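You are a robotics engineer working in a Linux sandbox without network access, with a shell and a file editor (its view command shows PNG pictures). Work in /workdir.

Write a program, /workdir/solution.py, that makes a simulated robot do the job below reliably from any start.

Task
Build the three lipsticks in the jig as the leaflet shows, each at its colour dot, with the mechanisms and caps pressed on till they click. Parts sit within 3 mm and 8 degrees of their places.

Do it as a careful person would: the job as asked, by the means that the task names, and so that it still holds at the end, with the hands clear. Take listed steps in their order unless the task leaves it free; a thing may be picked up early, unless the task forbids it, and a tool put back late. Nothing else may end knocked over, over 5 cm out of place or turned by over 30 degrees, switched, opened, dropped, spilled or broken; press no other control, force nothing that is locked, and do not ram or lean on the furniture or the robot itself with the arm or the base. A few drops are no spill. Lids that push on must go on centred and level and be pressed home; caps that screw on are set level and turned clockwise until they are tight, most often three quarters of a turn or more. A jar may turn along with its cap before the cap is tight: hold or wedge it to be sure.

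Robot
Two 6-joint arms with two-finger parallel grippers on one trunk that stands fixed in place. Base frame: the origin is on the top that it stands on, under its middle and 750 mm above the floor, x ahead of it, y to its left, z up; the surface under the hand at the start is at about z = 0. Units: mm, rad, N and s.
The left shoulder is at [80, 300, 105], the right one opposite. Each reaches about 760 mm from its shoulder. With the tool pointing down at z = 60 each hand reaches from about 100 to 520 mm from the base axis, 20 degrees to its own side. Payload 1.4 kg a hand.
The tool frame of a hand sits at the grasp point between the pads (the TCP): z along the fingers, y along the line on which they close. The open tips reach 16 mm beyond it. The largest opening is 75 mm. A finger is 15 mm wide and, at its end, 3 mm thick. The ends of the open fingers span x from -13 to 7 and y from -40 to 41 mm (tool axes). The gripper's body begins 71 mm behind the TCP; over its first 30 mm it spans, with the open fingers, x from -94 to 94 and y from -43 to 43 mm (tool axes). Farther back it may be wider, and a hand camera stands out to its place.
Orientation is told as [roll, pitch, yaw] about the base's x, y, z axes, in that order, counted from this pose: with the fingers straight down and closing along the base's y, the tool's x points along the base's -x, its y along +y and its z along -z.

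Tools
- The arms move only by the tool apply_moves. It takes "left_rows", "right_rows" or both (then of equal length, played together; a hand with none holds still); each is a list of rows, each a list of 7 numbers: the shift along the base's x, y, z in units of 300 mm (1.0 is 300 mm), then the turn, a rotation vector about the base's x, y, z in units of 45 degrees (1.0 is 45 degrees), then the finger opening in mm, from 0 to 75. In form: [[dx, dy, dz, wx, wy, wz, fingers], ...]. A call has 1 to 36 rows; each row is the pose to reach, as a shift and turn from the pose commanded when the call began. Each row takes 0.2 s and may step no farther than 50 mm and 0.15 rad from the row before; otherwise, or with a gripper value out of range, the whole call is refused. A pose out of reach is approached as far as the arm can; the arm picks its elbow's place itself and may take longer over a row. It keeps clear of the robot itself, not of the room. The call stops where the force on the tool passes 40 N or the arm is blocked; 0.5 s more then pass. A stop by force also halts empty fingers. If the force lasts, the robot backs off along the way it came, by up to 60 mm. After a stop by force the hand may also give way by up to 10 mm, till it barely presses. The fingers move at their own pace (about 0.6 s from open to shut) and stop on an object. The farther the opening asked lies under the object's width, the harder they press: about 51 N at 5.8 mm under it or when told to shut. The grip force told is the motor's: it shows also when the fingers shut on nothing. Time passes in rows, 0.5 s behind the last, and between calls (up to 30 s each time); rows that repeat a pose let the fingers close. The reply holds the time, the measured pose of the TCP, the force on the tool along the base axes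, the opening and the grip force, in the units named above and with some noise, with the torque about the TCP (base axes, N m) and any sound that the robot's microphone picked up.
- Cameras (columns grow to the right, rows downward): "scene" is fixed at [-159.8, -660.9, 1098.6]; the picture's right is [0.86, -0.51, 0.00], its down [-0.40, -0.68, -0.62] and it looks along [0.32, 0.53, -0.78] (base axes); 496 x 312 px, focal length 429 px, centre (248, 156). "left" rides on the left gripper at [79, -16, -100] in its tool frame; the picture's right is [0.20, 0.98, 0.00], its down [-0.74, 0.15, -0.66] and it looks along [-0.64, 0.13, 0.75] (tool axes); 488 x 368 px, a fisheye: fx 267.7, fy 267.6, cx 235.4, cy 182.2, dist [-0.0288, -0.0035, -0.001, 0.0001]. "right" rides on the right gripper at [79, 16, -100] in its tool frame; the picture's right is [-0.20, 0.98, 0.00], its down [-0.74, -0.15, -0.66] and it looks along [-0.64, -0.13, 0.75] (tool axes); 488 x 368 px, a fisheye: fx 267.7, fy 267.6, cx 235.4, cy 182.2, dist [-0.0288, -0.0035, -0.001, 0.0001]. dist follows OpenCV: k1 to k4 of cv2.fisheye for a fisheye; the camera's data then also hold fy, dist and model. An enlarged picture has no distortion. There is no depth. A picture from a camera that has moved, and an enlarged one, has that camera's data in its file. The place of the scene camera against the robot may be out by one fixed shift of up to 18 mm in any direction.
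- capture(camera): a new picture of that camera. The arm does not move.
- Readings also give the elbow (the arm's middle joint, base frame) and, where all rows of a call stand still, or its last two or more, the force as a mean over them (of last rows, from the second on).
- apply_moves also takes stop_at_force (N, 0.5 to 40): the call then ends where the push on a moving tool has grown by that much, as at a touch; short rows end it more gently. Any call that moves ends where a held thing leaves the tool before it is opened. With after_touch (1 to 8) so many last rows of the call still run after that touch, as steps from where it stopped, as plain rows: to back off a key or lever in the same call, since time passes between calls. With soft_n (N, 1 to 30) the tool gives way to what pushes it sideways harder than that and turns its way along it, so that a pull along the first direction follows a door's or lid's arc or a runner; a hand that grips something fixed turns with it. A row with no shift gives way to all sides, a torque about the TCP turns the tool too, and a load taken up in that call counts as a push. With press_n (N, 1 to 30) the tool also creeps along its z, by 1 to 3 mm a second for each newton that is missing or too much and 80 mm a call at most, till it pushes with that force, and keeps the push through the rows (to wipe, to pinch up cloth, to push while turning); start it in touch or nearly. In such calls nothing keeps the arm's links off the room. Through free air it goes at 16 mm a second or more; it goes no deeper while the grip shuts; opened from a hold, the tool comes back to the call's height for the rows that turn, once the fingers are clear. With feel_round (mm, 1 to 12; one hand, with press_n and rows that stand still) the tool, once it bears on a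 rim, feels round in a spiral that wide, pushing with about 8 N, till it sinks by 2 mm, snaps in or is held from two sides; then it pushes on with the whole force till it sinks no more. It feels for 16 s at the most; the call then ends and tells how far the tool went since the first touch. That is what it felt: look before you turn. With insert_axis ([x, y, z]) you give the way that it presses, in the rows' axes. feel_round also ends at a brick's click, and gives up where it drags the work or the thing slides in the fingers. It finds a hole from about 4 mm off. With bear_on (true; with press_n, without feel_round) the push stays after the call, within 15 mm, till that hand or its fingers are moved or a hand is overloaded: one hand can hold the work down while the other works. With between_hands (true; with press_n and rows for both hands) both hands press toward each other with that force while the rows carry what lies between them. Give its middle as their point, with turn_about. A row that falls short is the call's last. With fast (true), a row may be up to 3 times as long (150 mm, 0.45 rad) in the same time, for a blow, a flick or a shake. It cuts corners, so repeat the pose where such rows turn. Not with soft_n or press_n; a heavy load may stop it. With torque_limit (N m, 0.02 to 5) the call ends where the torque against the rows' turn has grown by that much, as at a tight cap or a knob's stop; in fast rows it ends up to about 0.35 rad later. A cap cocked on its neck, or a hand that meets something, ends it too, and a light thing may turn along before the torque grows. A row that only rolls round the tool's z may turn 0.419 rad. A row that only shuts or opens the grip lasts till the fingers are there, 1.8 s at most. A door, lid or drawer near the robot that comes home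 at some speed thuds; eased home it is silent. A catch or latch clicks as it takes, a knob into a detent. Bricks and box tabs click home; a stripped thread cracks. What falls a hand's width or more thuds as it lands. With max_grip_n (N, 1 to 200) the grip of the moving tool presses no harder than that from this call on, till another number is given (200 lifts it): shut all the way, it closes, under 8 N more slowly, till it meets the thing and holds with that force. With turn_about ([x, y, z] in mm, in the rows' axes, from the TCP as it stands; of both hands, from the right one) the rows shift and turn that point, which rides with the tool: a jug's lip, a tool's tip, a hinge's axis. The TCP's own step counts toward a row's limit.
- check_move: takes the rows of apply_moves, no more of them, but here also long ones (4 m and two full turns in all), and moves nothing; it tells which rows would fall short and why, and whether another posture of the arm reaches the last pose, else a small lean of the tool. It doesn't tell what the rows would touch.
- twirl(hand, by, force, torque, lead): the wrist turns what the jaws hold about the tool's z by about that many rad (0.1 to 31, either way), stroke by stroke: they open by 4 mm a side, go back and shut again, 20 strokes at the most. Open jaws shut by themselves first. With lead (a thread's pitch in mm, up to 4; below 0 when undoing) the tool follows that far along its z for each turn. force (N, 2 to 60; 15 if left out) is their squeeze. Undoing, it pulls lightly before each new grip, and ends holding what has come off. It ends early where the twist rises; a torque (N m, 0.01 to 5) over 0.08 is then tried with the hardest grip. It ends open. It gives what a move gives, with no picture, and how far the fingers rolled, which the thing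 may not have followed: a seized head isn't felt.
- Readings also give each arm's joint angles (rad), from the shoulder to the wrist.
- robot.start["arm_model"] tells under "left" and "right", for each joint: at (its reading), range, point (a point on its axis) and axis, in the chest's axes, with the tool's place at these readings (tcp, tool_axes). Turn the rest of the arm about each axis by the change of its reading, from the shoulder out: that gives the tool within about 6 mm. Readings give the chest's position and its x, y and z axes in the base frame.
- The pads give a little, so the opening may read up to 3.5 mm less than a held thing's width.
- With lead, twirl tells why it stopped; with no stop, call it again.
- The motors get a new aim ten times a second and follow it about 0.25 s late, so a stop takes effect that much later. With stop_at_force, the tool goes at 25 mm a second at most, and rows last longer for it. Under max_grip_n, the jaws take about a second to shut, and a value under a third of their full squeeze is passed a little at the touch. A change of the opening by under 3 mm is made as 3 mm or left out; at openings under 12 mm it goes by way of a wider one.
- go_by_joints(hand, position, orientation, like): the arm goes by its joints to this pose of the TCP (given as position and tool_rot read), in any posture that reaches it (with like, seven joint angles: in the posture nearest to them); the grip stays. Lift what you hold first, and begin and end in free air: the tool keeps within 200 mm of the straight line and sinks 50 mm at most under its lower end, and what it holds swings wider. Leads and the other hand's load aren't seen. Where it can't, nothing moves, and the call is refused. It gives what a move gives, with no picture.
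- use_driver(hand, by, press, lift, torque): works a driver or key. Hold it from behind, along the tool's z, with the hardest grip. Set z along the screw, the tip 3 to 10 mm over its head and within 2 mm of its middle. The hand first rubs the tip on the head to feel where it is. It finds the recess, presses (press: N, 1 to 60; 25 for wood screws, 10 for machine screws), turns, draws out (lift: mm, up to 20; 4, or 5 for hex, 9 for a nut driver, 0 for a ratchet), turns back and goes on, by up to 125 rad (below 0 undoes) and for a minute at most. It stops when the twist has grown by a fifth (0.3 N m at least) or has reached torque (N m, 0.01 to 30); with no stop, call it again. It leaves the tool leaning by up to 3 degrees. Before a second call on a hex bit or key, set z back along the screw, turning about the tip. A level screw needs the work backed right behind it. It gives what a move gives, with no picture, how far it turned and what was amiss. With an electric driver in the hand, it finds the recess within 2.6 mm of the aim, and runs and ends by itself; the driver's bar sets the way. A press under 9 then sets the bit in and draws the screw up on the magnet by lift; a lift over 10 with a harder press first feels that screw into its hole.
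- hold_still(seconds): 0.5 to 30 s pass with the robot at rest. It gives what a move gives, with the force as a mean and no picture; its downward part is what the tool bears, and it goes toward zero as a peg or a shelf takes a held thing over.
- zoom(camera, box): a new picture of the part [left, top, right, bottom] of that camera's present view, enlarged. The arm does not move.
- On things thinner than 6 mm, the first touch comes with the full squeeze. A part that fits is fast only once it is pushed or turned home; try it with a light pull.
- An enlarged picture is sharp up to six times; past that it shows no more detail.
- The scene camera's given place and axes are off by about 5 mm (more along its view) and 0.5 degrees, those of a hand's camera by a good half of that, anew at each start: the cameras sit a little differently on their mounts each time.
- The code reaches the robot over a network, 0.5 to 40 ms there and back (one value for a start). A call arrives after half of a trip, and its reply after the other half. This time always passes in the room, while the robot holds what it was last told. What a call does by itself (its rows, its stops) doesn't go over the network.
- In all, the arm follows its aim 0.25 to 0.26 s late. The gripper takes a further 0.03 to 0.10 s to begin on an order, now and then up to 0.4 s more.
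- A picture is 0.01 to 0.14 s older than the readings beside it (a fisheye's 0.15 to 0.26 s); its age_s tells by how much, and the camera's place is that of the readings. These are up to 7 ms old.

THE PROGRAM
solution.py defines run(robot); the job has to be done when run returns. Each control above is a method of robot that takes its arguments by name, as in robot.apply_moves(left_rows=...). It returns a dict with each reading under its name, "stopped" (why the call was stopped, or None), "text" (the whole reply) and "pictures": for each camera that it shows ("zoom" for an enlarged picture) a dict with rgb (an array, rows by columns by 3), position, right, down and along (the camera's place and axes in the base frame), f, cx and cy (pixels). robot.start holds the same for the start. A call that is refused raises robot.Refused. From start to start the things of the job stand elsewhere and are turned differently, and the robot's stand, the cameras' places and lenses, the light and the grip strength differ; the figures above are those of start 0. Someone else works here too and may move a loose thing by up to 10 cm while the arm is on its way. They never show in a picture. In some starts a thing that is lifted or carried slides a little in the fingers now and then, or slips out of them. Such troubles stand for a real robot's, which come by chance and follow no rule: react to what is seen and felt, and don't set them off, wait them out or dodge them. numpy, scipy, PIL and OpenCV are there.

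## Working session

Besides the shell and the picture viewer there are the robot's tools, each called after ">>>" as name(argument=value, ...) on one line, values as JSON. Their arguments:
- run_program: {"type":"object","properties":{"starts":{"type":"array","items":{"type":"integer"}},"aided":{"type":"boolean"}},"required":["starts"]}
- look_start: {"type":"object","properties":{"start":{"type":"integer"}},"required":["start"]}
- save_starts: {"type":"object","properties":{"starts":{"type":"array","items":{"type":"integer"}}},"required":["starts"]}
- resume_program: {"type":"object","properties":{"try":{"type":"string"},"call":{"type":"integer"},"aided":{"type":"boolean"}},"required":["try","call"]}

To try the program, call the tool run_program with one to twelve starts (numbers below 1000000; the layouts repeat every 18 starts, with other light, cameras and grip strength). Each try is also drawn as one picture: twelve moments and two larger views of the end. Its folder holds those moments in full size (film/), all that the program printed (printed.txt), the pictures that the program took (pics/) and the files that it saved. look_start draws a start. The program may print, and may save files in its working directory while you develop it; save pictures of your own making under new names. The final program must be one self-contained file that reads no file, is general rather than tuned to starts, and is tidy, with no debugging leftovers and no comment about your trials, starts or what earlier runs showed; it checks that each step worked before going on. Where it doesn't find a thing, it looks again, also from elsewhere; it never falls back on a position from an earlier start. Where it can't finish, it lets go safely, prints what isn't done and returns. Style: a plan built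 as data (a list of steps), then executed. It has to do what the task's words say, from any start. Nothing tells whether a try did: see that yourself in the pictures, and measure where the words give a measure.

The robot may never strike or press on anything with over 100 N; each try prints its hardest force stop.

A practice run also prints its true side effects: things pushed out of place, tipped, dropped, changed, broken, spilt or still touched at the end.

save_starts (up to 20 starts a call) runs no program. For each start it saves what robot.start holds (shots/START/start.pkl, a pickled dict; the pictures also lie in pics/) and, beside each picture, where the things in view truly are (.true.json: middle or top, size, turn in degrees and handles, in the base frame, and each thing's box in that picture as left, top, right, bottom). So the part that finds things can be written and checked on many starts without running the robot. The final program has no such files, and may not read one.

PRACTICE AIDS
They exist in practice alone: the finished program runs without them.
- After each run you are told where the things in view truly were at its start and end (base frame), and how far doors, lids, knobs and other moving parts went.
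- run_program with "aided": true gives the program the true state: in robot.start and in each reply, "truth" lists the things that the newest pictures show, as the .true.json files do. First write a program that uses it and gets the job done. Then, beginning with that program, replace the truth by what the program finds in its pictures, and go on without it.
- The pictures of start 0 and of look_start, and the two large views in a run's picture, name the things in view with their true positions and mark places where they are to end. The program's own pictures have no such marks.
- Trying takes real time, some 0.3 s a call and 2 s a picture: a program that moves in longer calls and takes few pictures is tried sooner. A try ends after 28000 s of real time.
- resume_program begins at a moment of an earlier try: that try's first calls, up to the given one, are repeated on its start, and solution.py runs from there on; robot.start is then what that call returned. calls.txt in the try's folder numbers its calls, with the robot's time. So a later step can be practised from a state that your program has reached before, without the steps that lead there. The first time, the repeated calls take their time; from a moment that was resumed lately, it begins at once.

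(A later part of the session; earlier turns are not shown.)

View /tmp/m.png

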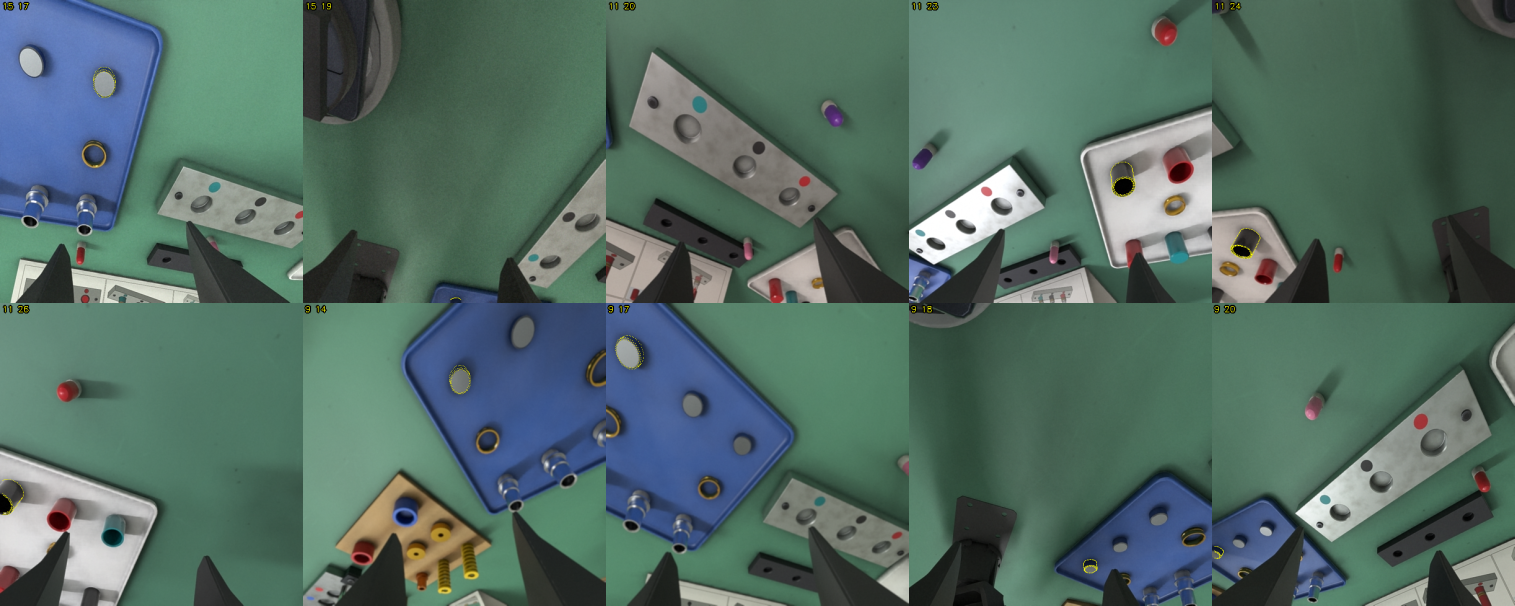

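```bash
cd /workdir && ls dev dev/src runs && wc -l dev/src/*
```

```text
dev:
__pycache__
ba1.py
ba2.py
ba3.py
ba4.py
cal0.py
cam.py
det0.py
det1.py
det2.py
det3.py
det4.py
det5.py
det6.py
ds.py
fingerfit.py
fit0.py
h.py
jigfit0.py
kin.py
metro.py
mk.py
recal.py
sol.py
src
t7.py
tail_rec.py
tail_survey.py

dev/src:
10_geometry.py
20_shapes.py
30_vision.py
35_parts.py
40_arm.py
50_room.py

runs:
002_start0
003_start3
004_start1
005_start0
006_start0
007_start25
007_start7
008_start25
009_start25
010_start25
011_start7
012_start7
013_start1
013_start13
013_start16
014_start0
014_start10
014_start11
014_start12
014_start14
014_start2
014_start3
014_start4
014_start5
014_start6
014_start8
014_start9
015_start15
015_start17
  149 dev/src/10_geometry.py
  133 dev/src/20_shapes.py
  196 dev/src/30_vision.py
  104 dev/src/35_parts.py
  167 dev/src/40_arm.py
  147 dev/src/50_room.py
  896 total
```

```bash
cd /workdir && cat dev/src/10_geometry.py dev/src/20_shapes.py
```

```text
"""Builds three lipsticks in their jig with two soft arms and their hand cameras.

The arms first calibrate themselves on the jig. Each part is then found, measured, gripped,
measured again in the fingers and lined up with its seat in one picture before it goes in.
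Lengths are in mm, angles in rad and forces in N.
"""
from collections import namedtuple
from dataclasses import dataclass, field
from itertools import product

import cv2
import numpy as np
from scipy.optimize import least_squares
from scipy.spatial.transform import Rotation

DEG = np.pi / 180
UP = np.array([0.0, 0.0, 1.0])


class Setback(Exception):
    """A step did not work out; the message tells what was seen or felt."""


# ---------------------------------------------------------------- geometry

def unit(v):
    return v / (np.linalg.norm(v, axis=-1, keepdims=True) + 1e-12)


def turn(rotation_vector):
    return Rotation.from_rotvec(np.array(rotation_vector, float)).as_matrix()


def rotation_vector(matrix):
    return Rotation.from_matrix(matrix).as_rotvec()


def wrap(angle):
    return (angle + np.pi) % (2 * np.pi) - np.pi


def grid(*axes):
    """All combinations of the values on the axes, one to a row."""
    return np.stack(np.meshgrid(*axes, indexing='ij'), -1).reshape(-1, len(axes)).astype(float)


def span(reach, step):
    count = int(reach / step + 1e-6)
    return np.arange(-count, count + 1) * step


@dataclass
class Pose:
    """A rigid placement, or an array of them."""
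    p: np.ndarray
    R: np.ndarray = field(default_factory=lambda: np.eye(3))

    def __post_init__(self):
        self.p = np.array(self.p, float)

    def __matmul__(self, other):
        return Pose(self.p + (self.R @ other.p[..., None])[..., 0], self.R @ other.R)

    def __getitem__(self, index):
        return Pose(self.p[index], self.R[index])

    def inverse(self):
        back = np.swapaxes(self.R, -1, -2)
        return Pose(-(back @ self.p[..., None])[..., 0], back)

    def outward(self, points):
        return np.asarray(points, float) @ self.R.T + self.p

    def inward(self, points):
        return (np.asarray(points, float) - self.p) @ self.R

    def shifted(self, shift):
        return Pose(self.p + shift, self.R)

    def nudged(self, change):
        """Shifted by change[:3] and turned about its own origin by change[3:]."""
        return Pose(self.p + change[..., :3], turn(change[..., 3:]) @ self.R)

    def change_to(self, other):
        spin = rotation_vector(other.R @ np.swapaxes(self.R, -1, -2))
        return np.concatenate(np.broadcast_arrays(other.p - self.p, spin), -1)

    @property
    def axis(self):
        return self.R[..., 2]


def attitude(yaw, tilt):
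    """Tool axes for fingers that point down and, by the tilt, toward the heading yaw."""
    yaw, tilt = np.broadcast_arrays(yaw, tilt)
    return (turn(np.multiply.outer(yaw, UP)) @ turn(np.multiply.outer(tilt, [0, -1, 0]))
            @ np.diag([-1.0, 1.0, -1.0]))


class Chain:
    """Kinematics of one arm."""
    JOINTS = [0, 1, 3, 4, 5, 6]

    def __init__(self, model, chest):
        self.home = np.array(model['at'])[self.JOINTS]
        self.limits = np.array(model['range'])[self.JOINTS]
        self.points = np.array(model['point'])[self.JOINTS] + chest
        self.axes = unit(np.array(model['axis'])[self.JOINTS])
        self.tool = Pose(np.add(model['tcp'], chest),
                         turn(rotation_vector(np.transpose(model['tool_axes']))))
        self.foot = self.points[0, :2]

    def links(self, q):
        """The tool's pose, and each joint's place and axis."""
        link, points, axes = Pose(np.zeros(3)), [], []
        for j, (point, axis) in enumerate(zip(self.points, self.axes)):
            spin = turn(np.multiply.outer(q[..., j] - self.home[j], axis))
            link = link @ Pose(point - spin @ point, spin)
            points.append(link.p + link.R @ point)
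            axes.append(link.R @ axis)
        return link @ self.tool, np.stack(points, -2), np.stack(axes, -2)

    def polar(self, point):
        x, y = np.moveaxis(np.asarray(point)[..., :2] - self.foot, -1, 0)
        return np.hypot(x, y), np.arctan2(y, x)

    def solve(self, goal):
        """Joint angles for the goal, limits aside, and whether they meet it."""
        bearing = self.polar(goal.p)[1]
        q = np.tile(self.home, np.shape(bearing) + (1,))
        q[..., 0] += (bearing - self.polar(self.tool.p)[1]) * self.axes[0, 2]
        scale = np.repeat([1.0, 200.0], 3)
        for _ in range(18):
            tool, points, axes = self.links(q)
            error = tool.change_to(goal) * scale
            if np.abs(error).max() < 0.01:
                break
            rates = np.concatenate([np.cross(axes, tool.p[..., None, :] - points), axes], -1) * scale
            step = np.linalg.solve(rates @ np.swapaxes(rates, -1, -2) + 30 * np.eye(6),
                                   rates @ error[..., None])[..., 0]
            q = q + step / np.maximum(1, np.abs(step).max(-1, keepdims=True) / 0.4)
        return q, np.abs(error).max(-1) < 0.5

    def margin(self, q):
        """How far the joints stay from their limits."""
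        return np.minimum(q - self.limits[:, 0], self.limits[:, 1] - q).min(-1)



# ---------------------------------------------------------------- shapes
# An outline is an array of points on edges: their places, then their tangents.

def circle(centre, radius, count):
    angle = 2 * np.pi * (np.arange(count) + 0.5) / count
    cos, sin, zero = np.cos(angle), np.sin(angle), np.zeros(count)
    return np.c_[np.add(centre, radius * np.c_[cos, sin, zero]), -sin, cos, zero]


def line(start, end, count):
    start, end = np.array(start, float), np.array(end, float)
    share = (np.arange(count)[:, None] + 0.5) / count
    return np.c_[start + share * (end - start), np.tile(unit(end - start), (count, 1))]


def placed(edges, pose):
    return np.c_[pose.outward(edges[:, :3]), edges[:, 3:] @ pose.R.T]


class Turned:
    """A round part: its section as (radius, height), the corners of the section that show as
    rims, and the sides of it that show as silhouettes. The origin is in the middle of its foot."""

    def __init__(self, section, rims, sides):
        self.section, self.rims, self.sides = np.array(section, float), rims, sides
        self.radius, self.height = self.section.max(0)
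        self.middle = UP * self.height / 2
        self.rim = self.section[self.section[:, 1] > self.height - 2, 0].max() - 0.9
        self.reach = np.hypot(self.radius, self.height / 2)
        solid = np.zeros((700, 140), np.uint8)
        cv2.fillPoly(solid, [np.round((self.section + [0, 5]) * 10).astype(np.int32)], 1)
        self.solid = cv2.erode(solid, np.ones((3, 3))).astype(bool)

    def contains(self, points):
        column = np.minimum(np.hypot(points[..., 0], points[..., 1]) * 10 + 0.5, 139)
        return self.solid[np.clip(points[..., 2] * 10 + 50.5, 0, 699).astype(int), column.astype(int)]

    def outline(self, eye):
        edges = [circle(UP * z, r, int(4 * r) + 12) for r, z in self.section[self.rims]]
        for k in self.sides:
            (r0, z0), (r1, z1) = self.section[k:k + 2]
            level = r0 + (r1 - r0) * (eye[2] - z0) / (z1 - z0)
            if abs(level) < np.hypot(*eye[:2]):
                for side in (-1, 1):
                    angle = np.arctan2(eye[1], eye[0]) + side * np.arccos(level / np.hypot(*eye[:2]))
                    way = np.array([np.cos(angle), np.sin(angle), 0])
                    edges.append(line(way * r0 + UP * z0, way * r1 + UP * z1, int(abs(z1 - z0) / 1.5) + 1))
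        return np.vstack(edges)

    def visible_outline(self, eye):
        edges = self.outline(eye)
        return edges[~blocked(edges[:, :3], eye, Body(self, Pose(np.zeros(3))))]


class Jig:
    """The jig's top, with its origin on the mouth of the middle hole and its dots toward -x."""
    TOP, DEPTH, MOUTH = 19.5, 12.0, 13.3
    HOLES = np.array([[0, 66.0, 0], [0, 0, 0], [0, -66.0, 0]])
    DOTS = HOLES - [25, 0, 0]
    CORNERS = np.array([[-36.0, -112, 0], [28, -112, 0], [28, 112, 0], [-36, 112, 0]])
    middle, reach = np.zeros(3), 120.0

    def contains(self, points):
        x, y, z = np.moveaxis(points, -1, 0)
        return (z < -0.3) & (np.hypot(x, (y + 33) % 66 - 33) > 12.7) & (abs(x + 4) < 32) & (abs(y) < 112)

    def outline(self, eye=None):
        sides = zip(self.CORNERS, np.roll(self.CORNERS, -1, 0))
        return np.vstack([circle(hole, self.MOUTH, 36) for hole in self.HOLES]
                         + [circle(dot, 6.5, 28) for dot in self.DOTS]
                         + [line(a, b, int(np.linalg.norm(b - a) / 3.5)) for a, b in sides])


class Fingers:
    """The two fingers at an opening, in the tool's frame."""
    BACK = np.array([[5.3, 19.2, -40], [5.0, 7.5, -11.4], [4.6, 3.0, 15.5]])
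    FLARE = np.array([[-6.4, 0, 16], [-18.6, 0.1, 2.5], [-47.9, 2.05, -30]])
    TIP = np.array([4.2, 1.5, 17.0])
    PINCH = np.array([-1.0, 0, 16.0])
    middle, reach = np.array([0, 0, -28.0]), 110.0

    def __init__(self, opening):
        self.opening = opening

    def contains(self, points):
        """True within the fingers or the gripper's body, with a margin."""
        x, y, z = np.moveaxis(points, -1, 0)
        out = abs(y) - self.opening / 2
        thick = np.interp(z, [-70, -11, 16], [34, 8.5, 4])
        finger = (z < 17.6) & (x < 6.5) & (x > 0.9 * z - 22) & (out > 0.04 * (16 - z) - 0.9) & (out < thick)
        return finger | ((z < -58) & (x < 12) & (abs(y) < 62))

    def outline(self, eye=None):
        edges = [line(self.TIP - [0, 0.3, 0], self.TIP + [0, 0.3, 0], 3)]
        for path in (self.BACK, self.FLARE):
            edges += [line(a, b, 20)[2:-2] for a, b in zip(path, path[1:])]
        one = np.vstack(edges) + [0, self.opening / 2, 0, 0, 0, 0]
        return np.vstack([one, one * [1, -1, 1, 1, -1, 1]])


SHAPES = {
    'base': Turned([(0, 0), (11.3, 0), (12, 0.6), (12, 30), (10.8, 30), (10, 29.2), (10, 2), (0, 2)],
                   rims=[2, 3, 4, 5], sides=[2]),
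    'weight': Turned([(0, 0), (8.3, 0), (9, 0.6), (9, 10.4), (8, 11.4), (0, 11.4)],
                     rims=[2, 3, 4], sides=[2]),
    'mechanism': Turned([(0, 0), (8.5, 0), (9.7, 1.35), (9.7, 13.95), (12, 13.95), (12, 15.95), (9.7, 15.95),
                         (9.7, 30.45), (8.4, 32), (8.4, 54), (7.35, 54), (6.55, 53.1), (6.55, 22), (0, 22)],
                        rims=[2, 4, 5, 7, 8, 9, 10, 11], sides=[2]),
    'bullet': Turned([(0, 0), (5.4, 0), (6.15, 0.7), (6.15, 11), (5.8, 11), (5.8, 32), (3.7, 37), (0, 39)],
                     rims=[2, 4, 6], sides=[2, 4, 5]),
    'collar': Turned([(10.8, 0), (12, 0), (12, 9), (10.8, 9), (10.1, 8.2), (10.1, 0.6)],
                     rims=[1, 2, 3, 4, 5], sides=[1]),
    'cap': Turned([(10, 0), (12, 0), (12, 38.5), (10.5, 40), (0, 40), (0, 38), (10, 38)],
                  rims=[1, 2, 3], sides=[1]),
}
JIG = Jig()
TRAY_FLOOR = 4.0
Body = namedtuple('Body', 'shape pose')


def blocked(points, eye, body):
    """Which of the points the body hides from the eye."""
    points, eye = body.pose.inward(points), body.pose.inward(eye)
    way = unit(eye - points)
    nearest = ((body.shape.middle - points) * way).sum(-1)
    hidden = np.linalg.norm(points + way * nearest[:, None] - body.shape.middle, axis=-1) < body.shape.reach
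    start = np.maximum(nearest[hidden] - body.shape.reach, 0.5)
    steps = start[:, None] + np.linspace(0, 2 * body.shape.reach, 130)
    rays = points[hidden, None] + way[hidden, None] * steps[..., None]
    hidden[hidden] = body.shape.contains(rays).any(-1)
    return hidden
```

```bash
cd /workdir && cat dev/src/30_vision.py dev/src/35_parts.py
```

```text
# ---------------------------------------------------------------- pictures

Fit = namedtuple('Fit', 'pose support count covariance')


def spread(shift, spin, axes=np.eye(3)):
    """Covariance of a pose from standard deviations along and about the given axes."""
    frame = np.kron(np.eye(2), axes)
    return frame @ np.diag(np.r_[np.broadcast_to(shift, 3), np.broadcast_to(spin, 3)] ** 2) @ frame.T


def sample(image, pixels, method=cv2.INTER_LINEAR):
    """The image's values at (column, row) places of any array shape."""
    flat = np.clip(pixels.reshape(-1, 2) - 0.5, -9, 9999).astype(np.float32)
    padded = np.pad(flat, ((0, -len(flat) % 512), (0, 0))).reshape(-1, 512, 2)
    values = cv2.remap(image, padded, None, method).reshape(padded.shape[0] * 512, -1)
    return values[:len(flat)].reshape(pixels.shape[:-1] + (-1,))


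def edge_field(image):
    """Edge direction at each pixel as (cos, sin) of the doubled angle of its normal. The length is
    near 1 on the crest of a clear edge. Also returns the gradient that counts as mere grain."""
    gx, gy = (cv2.Sobel(image, -1, *order) / 8 for order in ((1, 0), (0, 1)))
    xx, yy, xy = (gx * gx).sum(-1), (gy * gy).sum(-1), (gx * gy).sum(-1)
    grain = float(max(0.004, 2.5 * np.sqrt(np.percentile((xx + yy)[xx + yy > 0], 35))))
    crest = cv2.dilate(xx + yy, np.ones((5, 5))) + grain ** 2
    return np.dstack([(xx - yy) / crest, 2 * xy / crest]), grain


def doubled(normals):
    return np.stack([normals[..., 0] ** 2 - normals[..., 1] ** 2, 2 * normals[..., 0] * normals[..., 1]], -1)


def displacements(points, origin):
    """How each point moves with each of the six small changes of a pose about origin."""
    swing = np.cross(np.eye(3), (points - origin)[:, None])
    return np.concatenate([np.broadcast_to(np.eye(3), swing.shape), swing], 1)


def shifts(x, y, z=(0.0,)):
    return np.pad(grid(x, y, z), ((0, 0), (0, 3)))


class Picture:
    """An undistorted picture, the pose of its camera and the bodies that stand before all else."""

    def __init__(self, data, camera, screens=()):
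        self.camera, self.screens = camera, list(screens)
        self.f, self.centre = data['f'], np.array([data['cx'], data['cy']])
        self.image = cv2.GaussianBlur(data['rgb'].astype(np.float32) / 255, (0, 0), 0.9)
        self.size = np.array(self.image.shape[1::-1])
        self.field, self.grain = edge_field(self.image)
        self.smooth = {}

    def project(self, points):
        local = self.camera.inward(points)
        return self.centre + self.f * local[..., :2] / np.maximum(local[..., 2:], 1.0)

    def scale(self, point):
        """Pixels to a millimetre at the point."""
        return self.f / max(self.camera.inward(point)[2], 1.0)

    def ground(self, pixels, height):
        """Where the rays of the pixels meet a level plane."""
        rays = np.insert((np.asarray(pixels, float) - self.centre) / self.f, 2, 1.0, -1) @ self.camera.R.T
        return self.camera.p + rays * (self.camera.p[2] - height) / np.maximum(-rays[..., 2:], 0.35)

    def shows(self, points, others=()):
        pixels = self.project(points)
        seen = ((pixels > 4) & (pixels < self.size - 4)).all(-1)
        for body in [*self.screens, *others]:
            seen[seen] = ~blocked(points[seen], self.camera.p, body)
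        return seen

    def colour(self, points):
        return np.median(sample(self.image, self.project(points)), 0)

    def outline(self, bodies, others=()):
        """The edges of the bodies that this picture should show."""
        edges = np.vstack([placed(shape.outline(pose.inward(self.camera.p)), pose) for shape, pose in bodies])
        solid = [body for body in bodies if isinstance(body.shape, Turned)]
        return edges[self.shows(edges[:, :3], [*solid, *others])]

    def linearise(self, edges, origin):
        """Pixels and normals of the edges, and how the pixels follow a change of pose about origin."""
        points = edges[:, :3]
        pixels = self.project(points)
        rates = np.stack([(self.project(points + 0.01 * way) - pixels) / 0.01 for way in np.eye(3)], -2)
        along = unit(np.einsum('ni,nij->nj', edges[:, 3:], rates))
        return pixels, along[:, ::-1] * [1, -1], displacements(points, origin) @ rates

    def probe(self, pixels, normals, reach):
        """Distance along each normal to the likeliest edge, and how clear that edge is (0 to 1)."""
        steps = span(reach + 1, 0.5)
        places = pixels[:, None] + normals[:, None] * steps[:, None]
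        values = sample(self.image, places, cv2.INTER_CUBIC)
        slope, steps = np.linalg.norm(values[:, 2:] - values[:, :-2], axis=-1), steps[1:-1]
        left, mid, right = slope[:, :-2], slope[:, 1:-1], slope[:, 2:]
        agree = unit(sample(self.field, places[:, 2:-2])) @ doubled(normals)[..., None]
        clear = (mid >= left) * (mid >= right) * np.clip(2 * agree[..., 0] - 0.8, 0, 1)
        clear = clear * mid ** 2 / (mid ** 2 + self.grain ** 2)
        best = np.argmax(clear * mid ** 0.3 * np.exp(-(steps[1:-1] / reach) ** 2), 1)
        left, mid, right, clear = (a[np.arange(len(pixels)), best] for a in (left, mid, right, clear))
        return steps[best + 1] + 0.25 * (left - right) / np.minimum(left - 2 * mid + right, -1e-9), clear

    def scores(self, edges, origin, changes, blur):
        """How well the edges lie on the picture after each of the changes of pose about origin."""
        edges = edges[::max(1, len(edges) // 70)]
        wanted = doubled(self.linearise(edges, origin)[1]).astype(np.float32) / len(edges)
        local = self.camera.inward(edges[:, :3]).astype(np.float32)
        moves = (displacements(edges[:, :3], origin) @ self.camera.R).astype(np.float32)
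        if blur not in self.smooth:
            self.smooth[blur] = cv2.GaussianBlur(self.field, (0, 0), blur)
        scores = []
        for some in np.array_split(changes.astype(np.float32), len(changes) // 3000 + 1):
            points = local + np.tensordot(some, moves, (1, 1))
            pixels = self.centre.astype(np.float32) + points[..., :2] * (self.f / points[..., 2:])
            scores.append(np.tensordot(sample(self.smooth[blur], pixels), wanted))
        return np.concatenate(scores)

    def fit(self, bodies, prior, others=(), changes=None, blur=2.0, reaches=(4, 3, 2, 1.5)):
        """Moves the bodies as one onto the picture's edges. The pose is that of the first body, and
        prior is its covariance; the changes are searched first. Support is the share of edges met."""
        expected = pose = bodies[0].pose
        riders = [Body(shape, expected.inverse() @ own) for shape, own in bodies]
        stiffness = np.linalg.inv(prior)

        def edges_at(where):
            return self.outline([Body(shape, where @ own) for shape, own in riders], others)

        edges = edges_at(pose)
        if changes is not None and len(edges) >= 12:
            pose = pose.nudged(changes[np.argmax(self.scores(edges, pose.p, changes, blur))])
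            edges = edges_at(pose)
        if len(edges) < 12:
            return Fit(expected, 0.0, len(edges), prior)
        own = placed(edges, pose.inverse())
        worth = min(1.0, 60 / len(edges)) / 0.4 ** 2
        for reach in reaches:
            pixels, normals, rates = self.linearise(placed(own, pose), pose.p)
            offset, clear = self.probe(pixels, normals, reach)
            rates = (rates @ normals[..., None])[..., 0]
            change, pull = np.zeros(6), stiffness @ pose.change_to(expected)
            for _ in range(4):
                miss = offset - rates @ change
                weight = worth * clear / (1 + (miss / (0.35 * reach)) ** 2)
                information = stiffness + rates.T @ (rates * weight[:, None])
                change = np.linalg.solve(information, pull + rates.T @ (weight * offset))
            pose = pose.nudged(change)
        support = float(np.mean(clear * np.exp(-(miss / 1.2) ** 2)))
        return Fit(pose, support, len(edges), np.linalg.inv(information))

    def from_above(self, height, step):
        """The edge field of a level plane as seen from above, and the place of each of its cells."""
        corners = self.ground(grid([0, self.size[0]], [0, self.size[1]]), height)
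        low = np.maximum(corners.min(0)[:2], [-50, -750])
        high = np.maximum(np.minimum(corners.max(0)[:2], [620, 750]), low + 10 * step)
        x, y = np.meshgrid(np.arange(low[0], high[0], step), np.arange(low[1], high[1], step))
        places = np.dstack([x, y, np.full_like(x, height)])
        pixels = self.project(places)
        inside = ((pixels > 2) & (pixels < self.size - 2)).all(-1)
        top = sample(self.image, np.clip(pixels, 1, self.size - 1))
        return edge_field(top)[0] * inside[..., None].astype(np.float32), places


def match(top_field, edges, step):
    """How well flat edges, given about their origin, meet the field at each of its cells."""
    cells = np.round(edges[:, :2] / step).astype(int)
    half = np.abs(cells).max(0)
    kernel = np.zeros((2 * half[1] + 1, 2 * half[0] + 1, 2), np.float32)
    np.add.at(kernel, (cells[:, 1] + half[1], cells[:, 0] + half[0]), -doubled(edges[:, 3:5]) / len(edges))
    return sum(cv2.filter2D(top_field[..., k], -1, kernel[..., k], borderType=cv2.BORDER_CONSTANT) for k in (0, 1))


def peaks(scores, count, apart):
    """Indices of the highest local maxima."""
    rows, columns = np.nonzero(scores >= cv2.dilate(scores, np.ones((apart, apart))))
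    order = np.argsort(-scores[rows, columns])[:count]
    return list(zip(rows[order], columns[order]))


def find_jig(picture):
    """Searches a whole picture, whose camera may be some degrees off, for the jig."""
    step, guesses = 2.0, []
    top_field, places = picture.from_above(JIG.TOP, step)
    top_field = cv2.GaussianBlur(top_field, (0, 0), 1.2)
    for yaw, size in grid(span(24, 4) * DEG, 1 + span(0.12, 0.04)):
        spin = turn(UP * yaw)
        scores = match(top_field, np.c_[JIG.outline()[:, :3] @ spin.T * size, JIG.outline()[:, 3:] @ spin.T], step)
        for cell in peaks(scores, 2, 15):
            place = picture.camera.p + (places[cell] - picture.camera.p) / size
            guesses.append((scores[cell], Pose(place, spin)))
    guesses.sort(key=lambda guess: -guess[0])
    fits = [picture.fit([Body(JIG, pose)], spread(20.0, 5 * DEG), reaches=(8, 6, 5, 4, 3, 2, 1.5))
            for _, pose in guesses[:8]]
    return max(fits, key=lambda fit: fit.support * min(1, fit.count / 250))
# ---------------------------------------------------------------- finding parts

@dataclass(eq=False)
class Part:
    kind: str
    colour: str
    pose: Pose
    support: float = 1.0

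    @property
    def shape(self):
        return SHAPES[self.kind]

    @property
    def body(self):
        return Body(self.shape, self.pose)

    @property
    def middle(self):
        return self.pose.outward(self.shape.middle)

    @property
    def top(self):
        return self.pose.outward(UP * self.shape.height)

    def __str__(self):
        return f'{self.colour} {self.kind}'.strip()


def colour_name(rgb, surroundings):
    hue, saturation, value = cv2.cvtColor(np.float32([[rgb]]), cv2.COLOR_RGB2HSV).ravel()
    if saturation * value < 0.18 * value + 0.03:
        return 'black' if value < 0.52 * surroundings.max() else 'steel'
    if hue > 315 or hue < 16:
        return 'red' if saturation > 0.56 else 'pink'
    bands = [(62, 'gold'), (162, 'green'), (198, 'teal'), (250, 'blue'), (315, 'purple')]
    return next(name for limit, name in bands if hue <= limit)


def appearance(picture, kind, pose):
    """The colour of a part that is fitted at the pose, or None if the thing there is not of this kind."""
    shape = SHAPES[kind]

    def rings(radii, heights):
        return picture.colour(pose.outward(np.vstack([circle(UP * z, r, 16)[:, :3] for r, z in grid(radii, heights)])))

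    around = rings([shape.radius + 9], [0])
    if kind == 'bullet':
        name = colour_name(rings([2], [18, 22, 26, 30]), around)
        return name if name in ('pink', 'red', 'purple') else None
    core, rim = rings([2, 3.5, 5], [shape.height]), rings([shape.rim], [shape.height])
    hollow = core.sum() < 0.52 * rim.sum()
    name = colour_name(rim if kind in ('collar', 'mechanism') else core, around)
    if kind in ('base', 'cap'):
        name = 'red' if name == 'pink' else name
        return name if name in ('red', 'black', 'teal') and hollow == (kind == 'base') else None
    fitting = {'weight': name == 'steel' and not hollow, 'collar': name == 'gold',
               'mechanism': name in ('steel', 'black', 'blue', 'green')}
    return '' if fitting[kind] else None


def in_full_view(picture, shape, pose):
    ends = np.vstack([circle(UP * z, shape.radius, 12)[:, :3] for z in (0, shape.height)])
    return picture.shows(pose.outward(ends)).mean() > 0.85


def guesses_for(picture, shape, stance, count):
    """The likeliest poses in a whole picture for a part whose pose over the origin is stance."""
    tile, offsets = 60.0, span(34, 2.0)
    seen = picture.ground(grid(*np.linspace(10, picture.size - 10, 12).T), stance.outward(shape.middle)[2])
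    seen = seen[np.linalg.norm(seen - picture.camera.p, axis=-1) < 480]
    guesses = []
    for x, y in np.unique(np.round(seen[:, :2] / tile), axis=0) * tile:
        pose = stance.shifted([x, y, 0])
        edges = placed(shape.visible_outline(pose.inward(picture.camera.p)), pose)
        scores = picture.scores(edges, pose.p, shifts(offsets, offsets), 1.8).reshape(len(offsets), -1)
        guesses += [(scores[i, j], pose.shifted([offsets[i], offsets[j], 0])) for i, j in peaks(scores, 4, 7)
                    if 0 < min(i, j) and max(i, j) < len(offsets) - 1]
    return sorted(guesses, key=lambda guess: -guess[0])[:count]


def standing_parts(picture, kinds=tuple(SHAPES)):
    """The upright parts that a picture shows, best first."""
    found = []
    prior = spread([3.0, 3.0, 2.0], [1 * DEG, 1 * DEG, 0.1 * DEG])
    for kind in kinds:
        shape = SHAPES[kind]
        for score, pose in guesses_for(picture, shape, Pose(UP * (0 if kind == 'bullet' else TRAY_FLOOR)), 10):
            if score > 0.06 and in_full_view(picture, shape, pose):
                fit = picture.fit([Body(shape, pose)], prior)
                colour = appearance(picture, kind, fit.pose)
                if fit.support > 0.5 and colour is not None:
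                    remoteness = max(0.0, np.linalg.norm(fit.pose.p - picture.camera.p) - 300) / 1200
                    found.append(Part(kind, colour, Pose(fit.pose.p), fit.support - remoteness))
    return distinct(found, lambda part: picture.ground(picture.project(part.top), 30.0), 11.0)


def distinct(parts, place, apart):
    """The parts, best first, without those whose place is too near to that of a better one."""
    kept = []
    for part in sorted(parts, key=lambda part: -part.support):
        if all(np.linalg.norm(place(part) - place(other)) > apart for other in kept):
            kept.append(part)
    return kept
```

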